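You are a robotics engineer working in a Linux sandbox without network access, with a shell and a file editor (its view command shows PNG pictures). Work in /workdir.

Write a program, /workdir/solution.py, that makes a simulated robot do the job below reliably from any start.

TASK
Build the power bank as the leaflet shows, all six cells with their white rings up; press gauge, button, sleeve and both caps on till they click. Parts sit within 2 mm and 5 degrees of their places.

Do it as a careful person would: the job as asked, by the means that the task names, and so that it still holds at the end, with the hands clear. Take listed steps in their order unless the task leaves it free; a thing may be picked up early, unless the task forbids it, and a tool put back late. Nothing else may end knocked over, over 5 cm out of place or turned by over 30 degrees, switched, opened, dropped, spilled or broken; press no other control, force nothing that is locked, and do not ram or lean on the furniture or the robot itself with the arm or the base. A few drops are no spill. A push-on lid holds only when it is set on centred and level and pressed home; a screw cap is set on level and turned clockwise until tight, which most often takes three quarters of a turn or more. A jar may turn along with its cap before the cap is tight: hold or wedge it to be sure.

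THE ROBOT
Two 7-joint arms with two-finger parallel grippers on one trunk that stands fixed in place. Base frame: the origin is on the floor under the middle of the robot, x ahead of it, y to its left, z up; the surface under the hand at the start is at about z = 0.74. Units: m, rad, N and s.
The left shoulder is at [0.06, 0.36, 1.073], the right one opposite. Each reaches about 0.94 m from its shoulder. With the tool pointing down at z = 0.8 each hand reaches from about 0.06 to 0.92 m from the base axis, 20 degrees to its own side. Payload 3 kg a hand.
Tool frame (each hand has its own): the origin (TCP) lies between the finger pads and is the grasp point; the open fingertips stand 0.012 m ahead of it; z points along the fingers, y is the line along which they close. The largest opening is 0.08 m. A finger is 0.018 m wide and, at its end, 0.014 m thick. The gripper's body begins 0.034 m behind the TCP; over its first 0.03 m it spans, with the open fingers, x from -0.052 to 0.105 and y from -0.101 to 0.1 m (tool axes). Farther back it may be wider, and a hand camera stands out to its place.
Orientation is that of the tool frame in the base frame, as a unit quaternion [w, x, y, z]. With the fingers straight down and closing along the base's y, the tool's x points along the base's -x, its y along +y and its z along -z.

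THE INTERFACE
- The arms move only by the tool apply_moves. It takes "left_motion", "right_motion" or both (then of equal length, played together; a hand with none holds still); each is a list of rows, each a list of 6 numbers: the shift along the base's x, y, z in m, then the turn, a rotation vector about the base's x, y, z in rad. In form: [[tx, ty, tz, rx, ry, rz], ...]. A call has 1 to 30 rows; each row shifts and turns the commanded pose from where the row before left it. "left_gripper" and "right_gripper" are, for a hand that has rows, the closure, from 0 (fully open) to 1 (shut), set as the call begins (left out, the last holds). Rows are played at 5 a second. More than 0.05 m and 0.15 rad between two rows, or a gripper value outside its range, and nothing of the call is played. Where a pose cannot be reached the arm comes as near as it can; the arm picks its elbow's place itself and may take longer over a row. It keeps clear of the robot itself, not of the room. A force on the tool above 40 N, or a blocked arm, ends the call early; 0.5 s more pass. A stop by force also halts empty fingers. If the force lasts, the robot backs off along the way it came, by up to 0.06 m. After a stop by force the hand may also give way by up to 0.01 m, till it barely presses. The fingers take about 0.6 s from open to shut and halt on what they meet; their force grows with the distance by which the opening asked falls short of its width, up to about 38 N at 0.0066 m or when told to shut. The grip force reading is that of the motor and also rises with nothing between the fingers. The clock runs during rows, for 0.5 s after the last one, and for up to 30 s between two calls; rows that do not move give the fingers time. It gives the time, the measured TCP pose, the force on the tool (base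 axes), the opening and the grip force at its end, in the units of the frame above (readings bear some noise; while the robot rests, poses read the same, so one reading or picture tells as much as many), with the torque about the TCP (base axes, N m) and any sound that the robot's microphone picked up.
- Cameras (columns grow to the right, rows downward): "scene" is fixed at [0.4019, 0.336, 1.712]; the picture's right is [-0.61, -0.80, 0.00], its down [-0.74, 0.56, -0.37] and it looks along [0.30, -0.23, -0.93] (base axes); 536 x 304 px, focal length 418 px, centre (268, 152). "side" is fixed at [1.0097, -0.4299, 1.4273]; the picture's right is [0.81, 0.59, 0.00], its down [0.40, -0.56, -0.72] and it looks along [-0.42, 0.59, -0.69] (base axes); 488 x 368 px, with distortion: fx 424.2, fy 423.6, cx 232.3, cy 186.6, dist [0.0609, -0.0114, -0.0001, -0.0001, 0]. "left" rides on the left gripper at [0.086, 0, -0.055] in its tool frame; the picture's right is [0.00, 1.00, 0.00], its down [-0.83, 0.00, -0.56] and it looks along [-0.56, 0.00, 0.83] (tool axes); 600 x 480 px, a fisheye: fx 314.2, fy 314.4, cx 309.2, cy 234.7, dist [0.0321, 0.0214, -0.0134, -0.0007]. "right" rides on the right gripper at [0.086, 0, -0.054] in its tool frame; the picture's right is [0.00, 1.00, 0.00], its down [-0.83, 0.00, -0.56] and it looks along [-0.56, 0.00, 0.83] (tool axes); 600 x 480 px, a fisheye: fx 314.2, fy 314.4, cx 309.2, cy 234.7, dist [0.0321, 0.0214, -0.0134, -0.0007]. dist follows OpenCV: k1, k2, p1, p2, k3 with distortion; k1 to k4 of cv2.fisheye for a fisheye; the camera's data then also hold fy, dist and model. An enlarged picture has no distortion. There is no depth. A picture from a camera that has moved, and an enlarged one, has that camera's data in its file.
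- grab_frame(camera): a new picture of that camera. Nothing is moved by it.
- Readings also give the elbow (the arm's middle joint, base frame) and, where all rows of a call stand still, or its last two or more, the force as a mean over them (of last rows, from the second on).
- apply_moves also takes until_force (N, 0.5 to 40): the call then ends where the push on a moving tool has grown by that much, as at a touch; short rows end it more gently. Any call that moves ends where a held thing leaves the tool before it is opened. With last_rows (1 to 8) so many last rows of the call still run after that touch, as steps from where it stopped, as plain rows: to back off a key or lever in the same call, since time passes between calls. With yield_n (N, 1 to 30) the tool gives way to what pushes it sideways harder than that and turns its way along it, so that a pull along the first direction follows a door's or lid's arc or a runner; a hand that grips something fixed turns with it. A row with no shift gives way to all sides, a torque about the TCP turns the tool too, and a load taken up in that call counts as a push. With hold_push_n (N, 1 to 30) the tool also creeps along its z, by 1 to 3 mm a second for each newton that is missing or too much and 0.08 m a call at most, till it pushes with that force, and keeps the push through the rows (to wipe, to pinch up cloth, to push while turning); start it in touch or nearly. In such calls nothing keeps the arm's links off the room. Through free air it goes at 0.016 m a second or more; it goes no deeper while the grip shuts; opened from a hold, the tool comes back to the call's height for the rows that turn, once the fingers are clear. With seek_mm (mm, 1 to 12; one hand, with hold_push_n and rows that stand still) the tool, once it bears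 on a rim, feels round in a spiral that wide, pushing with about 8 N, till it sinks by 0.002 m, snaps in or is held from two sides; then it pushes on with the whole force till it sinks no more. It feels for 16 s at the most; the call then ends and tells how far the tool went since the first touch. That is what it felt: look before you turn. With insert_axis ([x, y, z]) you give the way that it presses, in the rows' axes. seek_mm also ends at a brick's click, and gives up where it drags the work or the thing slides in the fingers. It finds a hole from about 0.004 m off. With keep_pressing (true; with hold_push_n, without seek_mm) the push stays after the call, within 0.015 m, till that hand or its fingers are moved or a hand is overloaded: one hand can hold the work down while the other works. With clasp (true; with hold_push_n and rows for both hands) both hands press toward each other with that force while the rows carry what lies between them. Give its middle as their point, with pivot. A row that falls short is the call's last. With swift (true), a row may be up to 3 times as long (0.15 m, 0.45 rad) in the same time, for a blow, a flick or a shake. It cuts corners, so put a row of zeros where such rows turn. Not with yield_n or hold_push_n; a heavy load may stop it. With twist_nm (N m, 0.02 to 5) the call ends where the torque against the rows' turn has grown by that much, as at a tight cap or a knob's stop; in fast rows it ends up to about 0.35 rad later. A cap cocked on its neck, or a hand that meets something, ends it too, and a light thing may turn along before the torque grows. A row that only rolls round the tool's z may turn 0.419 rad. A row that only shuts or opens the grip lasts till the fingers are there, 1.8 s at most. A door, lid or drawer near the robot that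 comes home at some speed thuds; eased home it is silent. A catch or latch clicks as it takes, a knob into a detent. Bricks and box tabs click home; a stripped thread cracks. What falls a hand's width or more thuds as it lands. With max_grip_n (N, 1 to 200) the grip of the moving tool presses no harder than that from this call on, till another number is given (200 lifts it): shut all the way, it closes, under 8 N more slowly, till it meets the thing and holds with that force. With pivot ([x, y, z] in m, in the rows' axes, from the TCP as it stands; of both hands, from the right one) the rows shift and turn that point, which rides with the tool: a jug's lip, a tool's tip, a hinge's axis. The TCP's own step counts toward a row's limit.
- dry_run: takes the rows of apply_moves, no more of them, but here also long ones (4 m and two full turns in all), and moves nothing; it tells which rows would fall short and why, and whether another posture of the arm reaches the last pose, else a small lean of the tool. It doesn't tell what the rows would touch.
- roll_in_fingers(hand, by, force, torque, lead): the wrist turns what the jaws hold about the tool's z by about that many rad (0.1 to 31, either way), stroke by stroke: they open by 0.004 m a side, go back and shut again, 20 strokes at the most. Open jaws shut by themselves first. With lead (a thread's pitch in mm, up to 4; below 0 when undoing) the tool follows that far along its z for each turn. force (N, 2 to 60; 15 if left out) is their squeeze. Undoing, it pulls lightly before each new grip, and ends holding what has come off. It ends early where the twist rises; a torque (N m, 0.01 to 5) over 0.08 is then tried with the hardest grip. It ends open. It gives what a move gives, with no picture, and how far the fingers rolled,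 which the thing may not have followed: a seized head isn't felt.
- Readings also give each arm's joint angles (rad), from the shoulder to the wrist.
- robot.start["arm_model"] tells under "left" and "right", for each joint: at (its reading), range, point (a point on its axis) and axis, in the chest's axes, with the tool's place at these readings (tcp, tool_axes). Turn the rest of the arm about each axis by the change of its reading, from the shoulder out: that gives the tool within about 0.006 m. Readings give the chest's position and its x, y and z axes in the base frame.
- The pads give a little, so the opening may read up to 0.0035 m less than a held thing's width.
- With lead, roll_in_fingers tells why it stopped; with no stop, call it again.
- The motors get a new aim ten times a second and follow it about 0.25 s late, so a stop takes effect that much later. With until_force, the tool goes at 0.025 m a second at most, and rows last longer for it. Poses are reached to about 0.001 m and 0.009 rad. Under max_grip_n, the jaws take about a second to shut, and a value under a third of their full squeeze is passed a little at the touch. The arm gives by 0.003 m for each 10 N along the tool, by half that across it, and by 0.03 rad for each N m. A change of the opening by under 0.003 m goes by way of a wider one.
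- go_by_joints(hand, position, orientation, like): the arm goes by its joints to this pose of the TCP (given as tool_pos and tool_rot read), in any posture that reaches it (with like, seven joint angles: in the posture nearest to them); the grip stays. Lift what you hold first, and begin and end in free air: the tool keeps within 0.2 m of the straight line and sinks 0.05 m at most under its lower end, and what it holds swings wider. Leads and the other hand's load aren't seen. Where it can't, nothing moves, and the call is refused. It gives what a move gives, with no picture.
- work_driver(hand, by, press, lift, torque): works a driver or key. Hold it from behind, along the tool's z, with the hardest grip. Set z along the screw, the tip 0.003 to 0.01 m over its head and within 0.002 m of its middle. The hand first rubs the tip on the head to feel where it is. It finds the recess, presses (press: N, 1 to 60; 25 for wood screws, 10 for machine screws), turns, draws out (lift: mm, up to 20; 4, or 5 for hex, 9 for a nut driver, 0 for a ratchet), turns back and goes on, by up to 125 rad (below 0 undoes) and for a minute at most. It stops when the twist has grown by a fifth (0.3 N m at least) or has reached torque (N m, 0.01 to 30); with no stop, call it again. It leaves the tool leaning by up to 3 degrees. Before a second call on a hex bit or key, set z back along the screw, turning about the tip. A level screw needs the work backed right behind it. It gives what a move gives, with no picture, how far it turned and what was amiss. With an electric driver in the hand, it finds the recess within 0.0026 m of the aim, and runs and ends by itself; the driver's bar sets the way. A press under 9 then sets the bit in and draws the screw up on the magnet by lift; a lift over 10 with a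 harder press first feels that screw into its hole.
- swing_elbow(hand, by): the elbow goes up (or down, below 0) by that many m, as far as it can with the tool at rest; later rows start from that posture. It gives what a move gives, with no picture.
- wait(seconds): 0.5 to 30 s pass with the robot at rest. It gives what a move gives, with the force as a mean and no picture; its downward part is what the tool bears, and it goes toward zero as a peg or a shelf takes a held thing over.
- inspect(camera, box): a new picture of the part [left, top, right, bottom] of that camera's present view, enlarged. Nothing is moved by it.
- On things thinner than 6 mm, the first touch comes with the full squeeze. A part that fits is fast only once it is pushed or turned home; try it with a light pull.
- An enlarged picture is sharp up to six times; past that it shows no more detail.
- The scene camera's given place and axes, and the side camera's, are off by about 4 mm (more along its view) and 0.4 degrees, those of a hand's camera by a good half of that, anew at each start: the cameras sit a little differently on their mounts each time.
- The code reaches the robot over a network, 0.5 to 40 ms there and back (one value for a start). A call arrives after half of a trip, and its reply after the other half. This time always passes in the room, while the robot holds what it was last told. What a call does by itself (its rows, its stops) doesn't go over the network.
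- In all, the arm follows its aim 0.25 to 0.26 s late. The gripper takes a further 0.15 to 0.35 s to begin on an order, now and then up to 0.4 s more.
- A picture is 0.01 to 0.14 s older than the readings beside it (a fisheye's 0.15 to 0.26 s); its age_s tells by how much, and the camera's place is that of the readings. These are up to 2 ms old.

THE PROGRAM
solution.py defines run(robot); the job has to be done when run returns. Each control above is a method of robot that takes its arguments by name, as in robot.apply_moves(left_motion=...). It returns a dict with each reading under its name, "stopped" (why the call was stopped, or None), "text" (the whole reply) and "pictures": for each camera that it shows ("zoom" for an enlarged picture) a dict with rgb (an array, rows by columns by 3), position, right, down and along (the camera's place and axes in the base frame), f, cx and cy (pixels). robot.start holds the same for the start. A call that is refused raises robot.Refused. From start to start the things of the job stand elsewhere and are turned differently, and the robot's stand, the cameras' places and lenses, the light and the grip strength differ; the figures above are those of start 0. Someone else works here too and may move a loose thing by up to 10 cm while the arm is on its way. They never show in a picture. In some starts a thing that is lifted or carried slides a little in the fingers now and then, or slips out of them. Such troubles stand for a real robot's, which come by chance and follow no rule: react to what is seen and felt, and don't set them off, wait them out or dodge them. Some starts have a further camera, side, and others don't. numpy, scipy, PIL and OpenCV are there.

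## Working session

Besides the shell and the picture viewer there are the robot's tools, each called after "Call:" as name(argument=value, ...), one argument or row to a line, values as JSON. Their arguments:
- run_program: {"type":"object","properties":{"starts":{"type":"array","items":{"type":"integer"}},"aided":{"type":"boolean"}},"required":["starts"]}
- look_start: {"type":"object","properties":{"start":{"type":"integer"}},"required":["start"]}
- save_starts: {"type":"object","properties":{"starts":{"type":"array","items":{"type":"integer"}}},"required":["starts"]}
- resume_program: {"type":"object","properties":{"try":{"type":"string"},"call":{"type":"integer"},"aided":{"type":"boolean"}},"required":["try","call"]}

Start 0 reads:
time: 0.0
left_tool_pos: [0.4783, 0.3177, 0.9905]
left_tool_rot: [0.0, 0.0, 1.0, 0.0]
left_contact_force: [-0.9, -0.8, 0.5]
left_torque: [0.03, -0.02, -0.04]
left_finger_gap: 0.0804
left_finger_force: 0.0
left_joint angles: [0.028, -0.271, 0.073, 2.592, 0.026, 0.82, 0.08]
left_elbow: [0.0585, 0.3549, 1.3967]
right_tool_pos: [0.6816, -0.1107, 1.0349]
right_tool_rot: [0.0, 0.0, 1.0, 0.0]
right_contact_force: [0.1, 0.4, 0.9]
right_torque: [0.03, 0.01, 0.0]
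right_finger_gap: 0.08
right_finger_force: 0.0
right_joint angles: [0.321, 0.403, 0.072, 1.611, -0.031, 1.129, 0.4]
right_elbow: [0.2478, -0.2881, 1.3306]
chest position: [-0.0001, -0.0001, 1.0731]
chest axes: [[1.0, 0.0, 0.0], [0.0, 1.0, 0.0], [0.0, 0.0, 1.0]]
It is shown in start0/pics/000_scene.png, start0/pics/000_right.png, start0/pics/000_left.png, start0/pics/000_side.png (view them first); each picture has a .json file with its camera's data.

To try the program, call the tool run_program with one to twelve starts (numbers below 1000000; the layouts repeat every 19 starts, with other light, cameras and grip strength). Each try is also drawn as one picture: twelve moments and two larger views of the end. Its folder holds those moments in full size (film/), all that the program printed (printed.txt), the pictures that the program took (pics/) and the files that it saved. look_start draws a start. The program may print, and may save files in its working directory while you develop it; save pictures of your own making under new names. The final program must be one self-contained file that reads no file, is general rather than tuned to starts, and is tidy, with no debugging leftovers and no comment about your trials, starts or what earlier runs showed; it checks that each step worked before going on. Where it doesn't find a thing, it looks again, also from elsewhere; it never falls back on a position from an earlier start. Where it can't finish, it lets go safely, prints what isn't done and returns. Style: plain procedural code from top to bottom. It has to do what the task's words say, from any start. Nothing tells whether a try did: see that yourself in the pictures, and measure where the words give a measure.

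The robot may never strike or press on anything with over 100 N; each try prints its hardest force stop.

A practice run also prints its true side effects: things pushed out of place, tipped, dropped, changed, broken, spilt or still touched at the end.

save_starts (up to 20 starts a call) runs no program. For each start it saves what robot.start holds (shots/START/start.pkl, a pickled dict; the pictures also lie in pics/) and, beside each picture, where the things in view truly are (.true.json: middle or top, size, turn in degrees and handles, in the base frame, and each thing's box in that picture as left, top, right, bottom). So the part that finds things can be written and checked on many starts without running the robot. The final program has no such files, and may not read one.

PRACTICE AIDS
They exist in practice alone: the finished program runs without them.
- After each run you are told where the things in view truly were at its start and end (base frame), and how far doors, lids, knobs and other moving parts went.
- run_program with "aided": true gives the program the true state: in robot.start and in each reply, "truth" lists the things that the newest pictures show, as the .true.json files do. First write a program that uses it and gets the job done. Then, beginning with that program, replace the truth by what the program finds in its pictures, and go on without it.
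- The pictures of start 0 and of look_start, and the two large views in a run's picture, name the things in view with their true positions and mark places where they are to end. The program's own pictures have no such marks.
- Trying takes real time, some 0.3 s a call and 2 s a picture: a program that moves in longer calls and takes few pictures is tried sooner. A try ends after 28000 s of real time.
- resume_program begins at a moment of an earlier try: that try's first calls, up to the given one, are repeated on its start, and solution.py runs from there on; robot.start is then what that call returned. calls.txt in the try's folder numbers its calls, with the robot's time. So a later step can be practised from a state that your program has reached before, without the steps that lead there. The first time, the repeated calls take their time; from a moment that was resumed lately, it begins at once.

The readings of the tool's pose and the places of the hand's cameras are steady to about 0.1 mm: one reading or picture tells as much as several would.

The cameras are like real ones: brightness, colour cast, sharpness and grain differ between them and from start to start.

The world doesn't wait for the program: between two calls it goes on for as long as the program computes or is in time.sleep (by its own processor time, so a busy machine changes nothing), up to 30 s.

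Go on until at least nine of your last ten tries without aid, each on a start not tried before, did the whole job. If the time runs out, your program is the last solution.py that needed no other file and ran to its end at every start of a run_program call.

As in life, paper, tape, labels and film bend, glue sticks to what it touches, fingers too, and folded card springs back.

```bash
cd /workdir; ls -laR . | head -50; cat start0/pics/*.json; nproc; free -g; python3 -c "import cv2, scipy, numpy; print(cv2.__version__, scipy.__version__, numpy.__version__)"
```

```text
.:
total 16
drwxr-xr-x  4 agent agent 4096 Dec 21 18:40 .
drwxr-xr-x 22 root  root  4096 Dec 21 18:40 ..
drwxr-xr-x  2 agent agent 4096 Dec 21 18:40 pics
drwxr-xr-x  3 agent agent 4096 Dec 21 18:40 start0

./pics:
total 8
drwxr-xr-x 2 agent agent 4096 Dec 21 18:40 .
drwxr-xr-x 4 agent agent 4096 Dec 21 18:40 ..

./start0:
total 12
drwxr-xr-x 3 agent agent 4096 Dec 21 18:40 .
drwxr-xr-x 4 agent agent 4096 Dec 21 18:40 ..
drwxr-xr-x 2 agent agent 4096 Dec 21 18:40 pics

./start0/pics:
total 1276
drwxr-xr-x 2 agent agent   4096 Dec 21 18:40 .
drwxr-xr-x 3 agent agent   4096 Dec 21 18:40 ..
-rw-r--r-- 1 agent agent    271 Jan  1  1970 000_left.json
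-rw-r--r-- 1 agent agent 367005 Jan  1  1970 000_left.png
-rw-r--r-- 1 agent agent    274 Jan  1  1970 000_right.json
-rw-r--r-- 1 agent agent 363108 Jan  1  1970 000_right.png
-rw-r--r-- 1 agent agent    196 Jan  1  1970 000_scene.json
-rw-r--r-- 1 agent agent 268672 Jan  1  1970 000_scene.png
-rw-r--r-- 1 agent agent    278 Jan  1  1970 000_side.json
-rw-r--r-- 1 agent agent 275157 Jan  1  1970 000_side.png
{"position": [0.3923, 0.3189, 1.0459], "right": [-0.0004, 1.0, -0.0003], "down": [0.8264, 0.0006, 0.5631], "along": [0.5631, -0.0, -0.8264], "f": 314.2, "cx": 309.2, "cy": 234.7, "fy": 314.4, "dist": [0.0321, 0.0214, -0.0134, -0.0007], "model": "fisheye", "age_s": 0.202}{"position": [0.5963, -0.1111, 1.0906], "right": [-0.0001, 1.0, -0.0007], "down": [0.8267, 0.0005, 0.5627], "along": [0.5627, -0.0006, -0.8267], "f": 314.2, "cx": 309.2, "cy": 234.7, "fy": 314.4, "dist": [0.0321, 0.0214, -0.0134, -0.0007], "model": "fisheye", "age_s": 0.18}{"position": [0.4019, 0.336, 1.712], "right": [-0.6061, -0.7954, 0.0], "down": [-0.7382, 0.5626, -0.3723], "along": [0.2961, -0.2257, -0.9281], "f": 417.6, "cx": 268.0, "cy": 152.0, "age_s": 0.02}{"position": [1.0097, -0.4299, 1.4273], "right": [0.8104, 0.5858, 0.0], "down": [0.4042, -0.5591, -0.7239], "along": [-0.4241, 0.5867, -0.6899], "f": 424.2, "cx": 232.3, "cy": 186.6, "fy": 423.6, "dist": [0.0609, -0.0114, -0.0001, -0.0001, 0], "model": "radial", "age_s": 0.034}2
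               total        used        free      shared  buff/cache   available
Mem:               3           0           3           0           0           3
Swap:              0           0           0
4.12.0 1.16.1 2.3.5
```

View /workdir/start0/pics/000_scene.png

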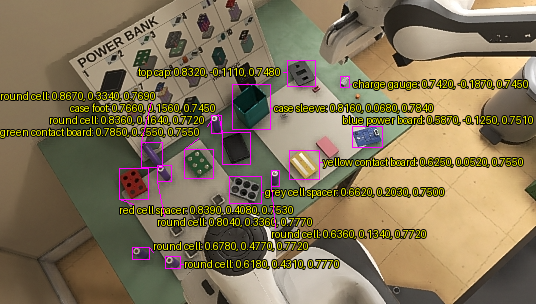

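View /workdir/start0/pics/000_right.png

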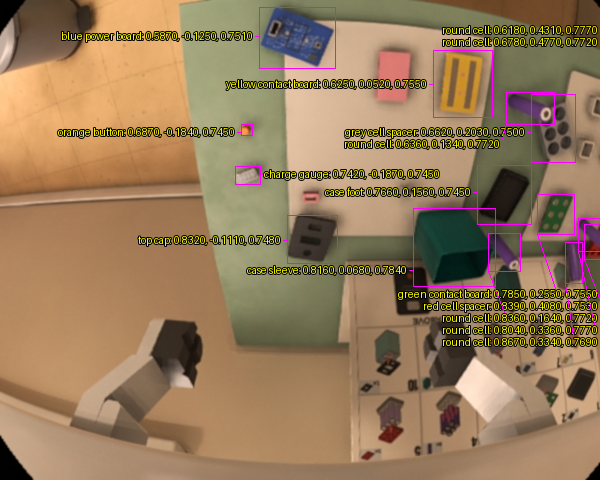

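View /workdir/start0/pics/000_left.png

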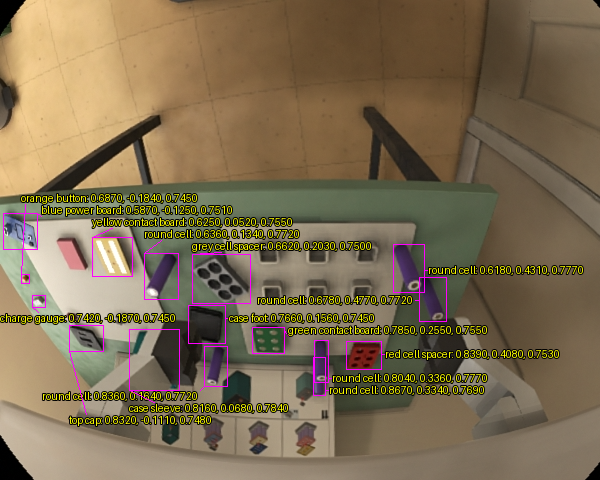

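View /workdir/start0/pics/000_side.png

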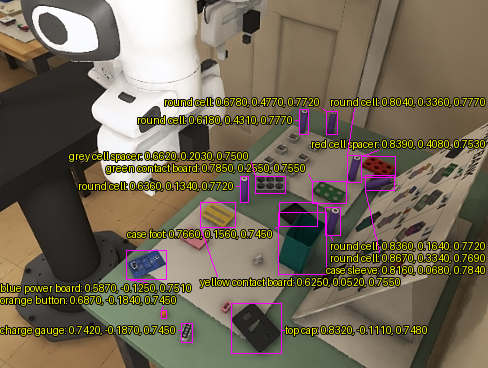

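Call:
save_starts(
  starts=[0,1,2,3,4,5,6,7,8,9,10,11,12,13,14,15,16,17,18],
)

```text
shots/0: start.pkl, pics/000_scene.true.json, pics/000_right.true.json, pics/000_left.true.json, pics/000_side.true.json
shots/1: start.pkl, pics/000_scene.true.json, pics/000_right.true.json, pics/000_left.true.json, pics/000_side.true.json
shots/2: start.pkl, pics/000_scene.true.json, pics/000_right.true.json, pics/000_left.true.json, pics/000_side.true.json
shots/3: start.pkl, pics/000_scene.true.json, pics/000_right.true.json, pics/000_left.true.json, pics/000_side.true.json
shots/4: start.pkl, pics/000_scene.true.json, pics/000_right.true.json, pics/000_left.true.json, pics/000_side.true.json
shots/5: start.pkl, pics/000_scene.true.json, pics/000_right.true.json, pics/000_left.true.json, pics/000_side.true.json
shots/6: start.pkl, pics/000_scene.true.json, pics/000_right.true.json, pics/000_left.true.json, pics/000_side.true.json
shots/7: start.pkl, pics/000_scene.true.json, pics/000_right.true.json, pics/000_left.true.json, pics/000_side.true.json
shots/8: start.pkl, pics/000_scene.true.json, pics/000_right.true.json, pics/000_left.true.json, pics/000_side.true.json
shots/9: start.pkl, pics/000_scene.true.json, pics/000_right.true.json, pics/000_left.true.json, pics/000_side.true.json
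shots/10: start.pkl, pics/000_scene.true.json, pics/000_right.true.json, pics/000_left.true.json, pics/000_side.true.json
shots/11: start.pkl, pics/000_scene.true.json, pics/000_right.true.json, pics/000_left.true.json, pics/000_side.true.json
shots/12: start.pkl, pics/000_scene.true.json, pics/000_right.true.json, pics/000_left.true.json, pics/000_side.true.json
shots/13: start.pkl, pics/000_scene.true.json, pics/000_right.true.json, pics/000_left.true.json, pics/000_side.true.json
shots/14: start.pkl, pics/000_scene.true.json, pics/000_right.true.json, pics/000_left.true.json, pics/000_side.true.json
shots/15: start.pkl, pics/000_scene.true.json, pics/000_right.true.json, pics/000_left.true.json, pics/000_side.true.json
shots/16: start.pkl, pics/000_scene.true.json, pics/000_right.true.json, pics/000_left.true.json, pics/000_side.true.json
shots/17: start.pkl, pics/000_scene.true.json, pics/000_right.true.json, pics/000_left.true.json, pics/000_side.true.json
shots/18: start.pkl, pics/000_scene.true.json, pics/000_right.true.json, pics/000_left.true.json, pics/000_side.true.json
```

```bash
cd /workdir; ls shots/0 shots/0/pics; cat shots/0/pics/000_scene.true.json; echo; python3 -c "
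import pickle
s=pickle.load(open('shots/0/start.pkl','rb'))
for k,v in s.items():
    if k=='pictures':
        for c,p in v.items(): print(c,{a:(b.shape if hasattr(b,'shape') else b) for a,b in p.items()})
    else: print(k,':',v)
"
```

```text
shots/0:
pics
start.pkl

shots/0/pics:
000_left.json
000_left.png
000_left.true.json
000_right.json
000_right.png
000_right.true.json
000_scene.json
000_scene.png
000_scene.true.json
000_side.json
000_side.png
000_side.true.json
{"time_s": 0.0, "things": [{"name": "case foot", "centre": [0.766, 0.156, 0.745], "size": [0.052, 0.073, 0.01], "yaw": -105.0, "tilt": 0, "foot_top_z": [0.74, 0.75], "box": [222, 132, 250, 164]}, {"name": "green contact board", "centre": [0.785, 0.255, 0.755], "size": [0.044, 0.065, 0.002], "yaw": -90.0, "tilt": 0, "foot_top_z": [0.754, 0.756], "box": [184, 149, 213, 178]}, {"name": "grey cell spacer", "centre": [0.662, 0.203, 0.75], "size": [0.044, 0.065, 0.012], "yaw": 123.0, "tilt": 6, "foot_top_z": [0.74, 0.759], "box": [229, 176, 261, 203]}, {"name": "red cell spacer", "centre": [0.839, 0.408, 0.753], "size": [0.044, 0.065, 0.016], "yaw": -96.0, "tilt": 0, "foot_top_z": [0.745, 0.762], "box": [119, 168, 148, 199]}, {"name": "round cell", "centre": [0.836, 0.164, 0.772], "size": [0.018, 0.018, 0.065], "yaw": 121.0, "tilt": 0, "foot_top_z": [0.74, 0.805], "box": [211, 115, 221, 133]}, {"name": "round cell", "centre": [0.804, 0.336, 0.777], "size": [0.018, 0.018, 0.065], "yaw": 125.0, "tilt": 0, "foot_top_z": [0.745, 0.81], "box": [157, 165, 171, 181]}, {"name": "round cell", "centre": [0.867, 0.334, 0.769], "size": [0.018, 0.018, 0.065], "yaw": 69.0, "tilt": 45, "foot_top_z": [0.737, 0.801], "box": [141, 142, 162, 167]}, {"name": "round cell", "centre": [0.678, 0.477, 0.772], "size": [0.018, 0.018, 0.065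], "yaw": -52.0, "tilt": 0, "foot_top_z": [0.74, 0.805], "box": [132, 247, 149, 259]}, {"name": "round cell", "centre": [0.618, 0.431, 0.777], "size": [0.018, 0.018, 0.065], "yaw": 89.0, "tilt": 0, "foot_top_z": [0.745, 0.81], "box": [165, 256, 180, 268]}, {"name": "round cell", "centre": [0.636, 0.134, 0.772], "size": [0.018, 0.018, 0.065], "yaw": -62.0, "tilt": 0, "foot_top_z": [0.74, 0.805], "box": [271, 170, 279, 186]}, {"name": "yellow contact board", "centre": [0.625, 0.052, 0.755], "size": [0.043, 0.064, 0.001], "yaw": -90.0, "tilt": 0, "foot_top_z": [0.754, 0.755], "box": [289, 150, 319, 179]}, {"name": "blue power board", "centre": [0.587, -0.125, 0.751], "size": [0.043, 0.064, 0.013], "yaw": 158.0, "tilt": 0, "foot_top_z": [0.745, 0.758], "box": [352, 126, 382, 147]}, {"name": "charge gauge", "centre": [0.742, -0.187, 0.745], "size": [0.026, 0.012, 0.01], "yaw": -71.0, "tilt": 0, "foot_top_z": [0.74, 0.75], "box": [340, 76, 349, 87]}, {"name": "orange button", "centre": [0.687, -0.184, 0.745], "size": [0.01, 0.01, 0.011], "yaw": 44.0, "tilt": 0, "foot_top_z": [0.74, 0.751]}, {"name": "case sleeve", "centre": [0.816, 0.068, 0.784], "size": [0.052, 0.073, 0.08], "yaw": 4.0, "tilt": 6, "foot_top_z": [0.74, 0.829], "box": [232, 84, 270, 129]}, {"name": "top cap", "centre": [0.832, -0.111, 0.748], "size": [0.052, 0.073, 0.007], "yaw": 77.0, "tilt": 7, "foot_top_z": [0.739, 0.757], "box": [287, 60, 315, 86]}]}
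stopped : None
text : time: 0.0
left_tool_pos: [0.4783, 0.3177, 0.9905]
left_tool_rot: [0.0, 0.0, 1.0, 0.0]
left_contact_force: [-0.9, -0.8, 0.5]
left_torque: [0.03, -0.02, -0.04]
left_finger_gap: 0.0804
left_finger_force: 0.0
left_joint angles: [0.028, -0.271, 0.073, 2.592, 0.026, 0.82, 0.08]
left_elbow: [0.0585, 0.3549, 1.3967]
right_tool_pos: [0.6816, -0.1107, 1.0349]
right_tool_rot: [0.0, 0.0, 1.0, 0.0]
right_contact_force: [0.1, 0.4, 0.9]
right_torque: [0.03, 0.01, 0.0]
right_finger_gap: 0.08
right_finger_force: 0.0
right_joint angles: [0.321, 0.403, 0.072, 1.611, -0.031, 1.129, 0.4]
right_elbow: [0.2478, -0.2881, 1.3306]
chest position: [-0.0001, -0.0001, 1.0731]
chest axes: [[1.0, 0.0, 0.0], [0.0, 1.0, 0.0], [0.0, 0.0, 1.0]]
time : 0.0
left_tool_pos : [0.4783, 0.3177, 0.9905]
left_tool_rot : [0.0, 0.0, 1.0, 0.0]
left_contact_force : [-0.9, -0.8, 0.5]
left_torque : [0.03, -0.02, -0.04]
left_finger_gap : 0.0804
left_finger_force : 0.0
left_joint angles : [0.028, -0.271, 0.073, 2.592, 0.026, 0.82, 0.08]
left_elbow : [0.0585, 0.3549, 1.3967]
right_tool_pos : [0.6816, -0.1107, 1.0349]
right_tool_rot : [0.0, 0.0, 1.0, 0.0]
right_contact_force : [0.1, 0.4, 0.9]
right_torque : [0.03, 0.01, 0.0]
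right_finger_gap : 0.08
right_finger_force : 0.0
right_joint angles : [0.321, 0.403, 0.072, 1.611, -0.031, 1.129, 0.4]
right_elbow : [0.2478, -0.2881, 1.3306]
chest position : [-0.0001, -0.0001, 1.0731]
chest axes : [[1.0, 0.0, 0.0], [0.0, 1.0, 0.0], [0.0, 0.0, 1.0]]
scene {'position': (3,), 'right': (3,), 'down': (3,), 'along': (3,), 'f': 417.6, 'cx': 268.0, 'cy': 152.0, 'age_s': 0.02, 'rgb': (304, 536, 3)}
right {'position': (3,), 'right': (3,), 'down': (3,), 'along': (3,), 'f': 314.2, 'cx': 309.2, 'cy': 234.7, 'fy': 314.4, 'dist': (4,), 'model': 'fisheye', 'age_s': 0.18, 'rgb': (480, 600, 3)}
left {'position': (3,), 'right': (3,), 'down': (3,), 'along': (3,), 'f': 314.2, 'cx': 309.2, 'cy': 234.7, 'fy': 314.4, 'dist': (4,), 'model': 'fisheye', 'age_s': 0.202, 'rgb': (480, 600, 3)}
side {'position': (3,), 'right': (3,), 'down': (3,), 'along': (3,), 'f': 424.2, 'cx': 232.3, 'cy': 186.6, 'fy': 423.6, 'dist': (5,), 'model': 'radial', 'age_s': 0.034, 'rgb': (368, 488, 3)}
arm_model : {'left': {'at': [0.0281, -0.27018, 0.07295, 2.59164, 0.0267, 0.81961, 0.08029], 'range': [[-2.86234, 2.86234], [-1.72788, 1.72788], [-2.86234, 2.86234], [0.10472, 3.03687], [-2.86234, 2.86234], [-0.57596, 3.12414], [-3.64774, 2.07694]], 'point': [[0.06, 0.36, 0.0], [0.06, 0.36, 0.0], [-0.0243, 0.3624, 0.3045], [0.0548, 0.3541, 0.3265], [0.3905, 0.3249, 0.1247], [0.3905, 0.3249, 0.1247], [0.4782, 0.3178, 0.0177]], 'axis': [[0.0, 0.0, -1.0], [0.0281, 0.9996, 0.0], [0.2668, -0.0075, -0.9637], [0.0983, 0.995, 0.0195], [-0.7286, 0.0586, 0.6825], [0.0802, 0.9968, 0.0], [-0.0001, 0.0, 1.0]], 'slides': [False, False, False, False, False, False, False], 'tcp': [0.4782, 0.3178, -0.0823], 'tool_axes': [[-1.0, 0.0, -0.0001], [0.0, 1.0, 0.0], [0.0001, 0.0, -1.0]]}, 'right': {'at': [0.32132, 0.40265, 0.07103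, 1.61111, -0.03089, 1.1287, 0.39985], 'range': [[-2.86234, 2.86234], [-1.72788, 1.72788], [-2.86234, 2.86234], [0.10472, 3.03687], [-2.86234, 2.86234], [-0.57596, 3.12414], [-3.64774, 2.07694]], 'point': [[0.06, -0.36, 0.0], [0.06, -0.36, 0.0], [0.1775, -0.3209, 0.2907], [0.2475, -0.2914, 0.2585], [0.6007, -0.1449, 0.1688], [0.6007, -0.1449, 0.1688], [0.6817, -0.1106, 0.0618]], 'axis': [[0.0, 0.0, 1.0], [-0.3159, 0.9488, 0.0], [0.3718, 0.1238, 0.92], [-0.377, 0.9258, 0.0278], [0.8326, 0.3519, -0.4278], [-0.3893, 0.9211, 0.0], [0.0001, 0.0, -1.0]], 'slides': [False, False, False, False, False, False, False], 'tcp': [0.6817, -0.1106, -0.0382], 'tool_axes': [[-1.0, -0.0001, -0.0001], [-0.0001, 1.0, 0.0], [0.0001, 0.0, -1.0]]}}
```

```bash
cd /workdir; python3 -c "
import cv2,numpy as np
ims=[cv2.resize(cv2.imread(f'shots/{i}/pics/000_scene.png'),None,fx=1.8,fy=1.8,interpolation=cv2.INTER_CUBIC) for i in range(6)]
print([i.shape for i in ims])
cv2.imwrite('pics/m.png',np.vstack([np.hstack(ims[i:i+2]) for i in (0,2,4)]))
"
```

```text
[(547, 965, 3), (547, 965, 3), (547, 965, 3), (547, 965, 3), (547, 965, 3), (547, 965, 3)]
```

View /workdir/pics/m.png

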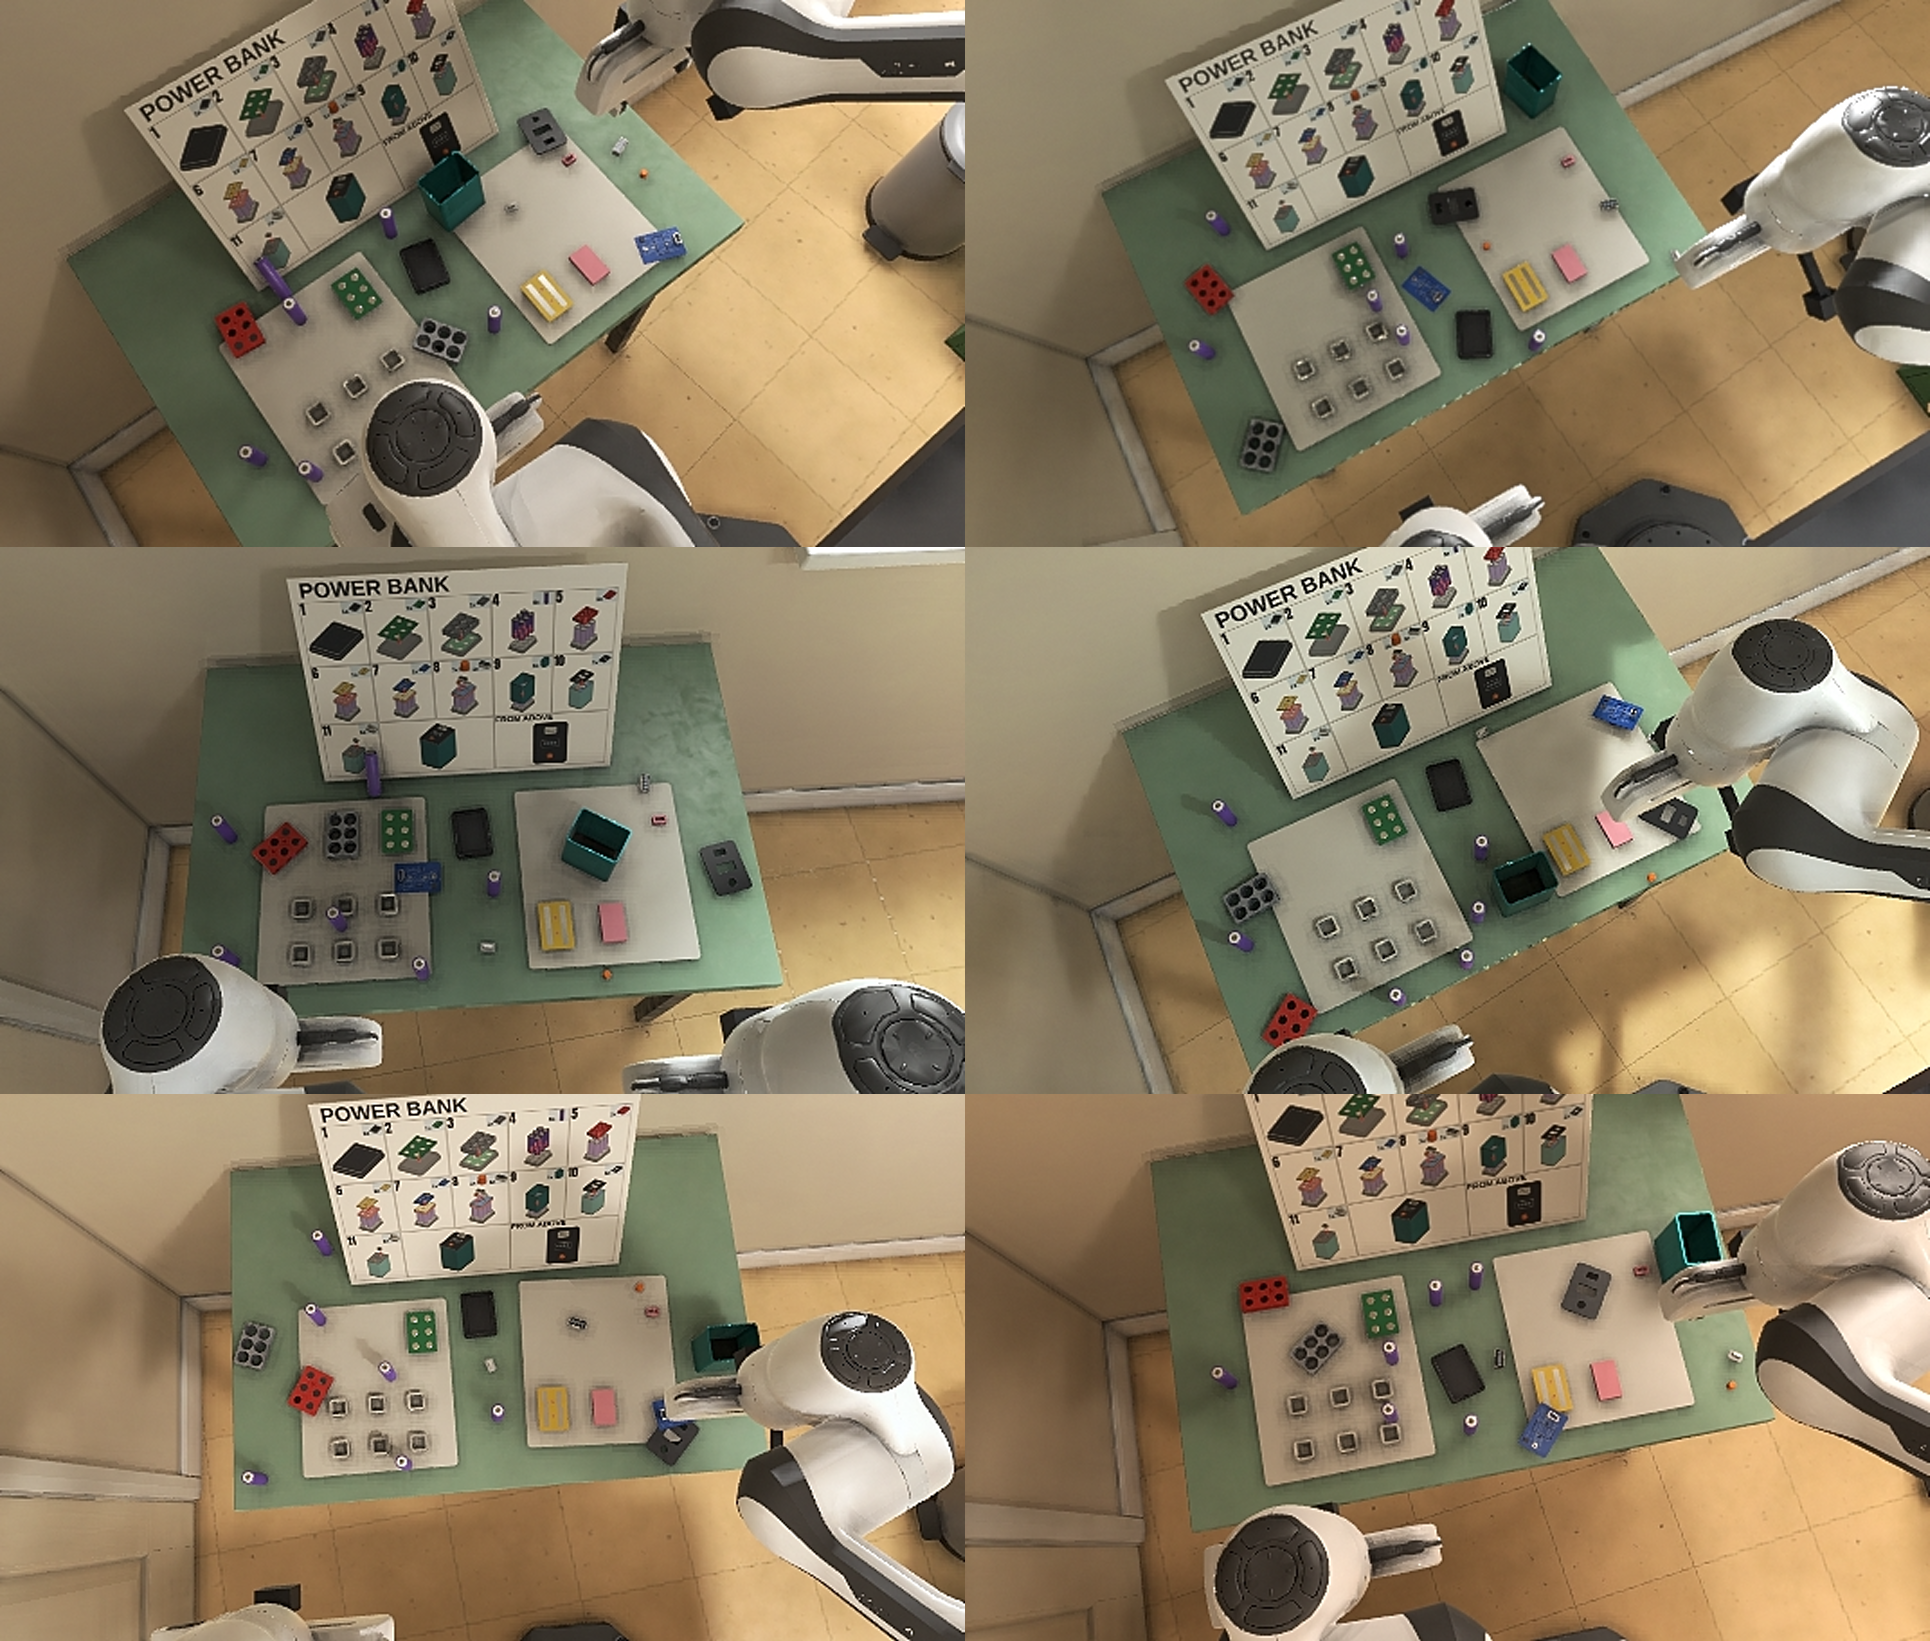

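```bash
cd /workdir; python3 -c "
import json,pickle
for i in range(19):
    s=pickle.load(open(f'shots/{i}/start.pkl','rb'))
    print('== start',i, s['left_tool_pos'], s['right_tool_pos'], s['chest position'], 'side' in s, s['scene']['position'], s['scene']['rgb'].shape, s['left']['rgb'].shape, s['left']['f'], s['left'].get('model'))
    seen={}
    for c in ['scene','left','right','side']:
        try: t=json.load(open(f'shots/{i}/pics/000_{c}.true.json'))
        except: continue
        for th in t['things']:
            seen[(th['name'],tuple(th['centre']))]=th
    if i<7:
      for k,th in sorted(seen.items()):
        print('  ',th['name'],th['centre'],th['yaw'],th['tilt'],th['foot_top_z'],{a:b for a,b in th.items() if a not in ('name','centre','size','yaw','tilt','foot_top_z','box')})
"
```

```text
Traceback (most recent call last):
  File "<string>", line 5, in <module>
    print('== start',i, s['left_tool_pos'], s['right_tool_pos'], s['chest position'], 'side' in s, s['scene']['position'], s['scene']['rgb'].shape, s['left']['rgb'].shape, s['left']['f'], s['left'].get('model'))
                                                                                                   ~^^^^^^^^^
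KeyError: 'scene'
```

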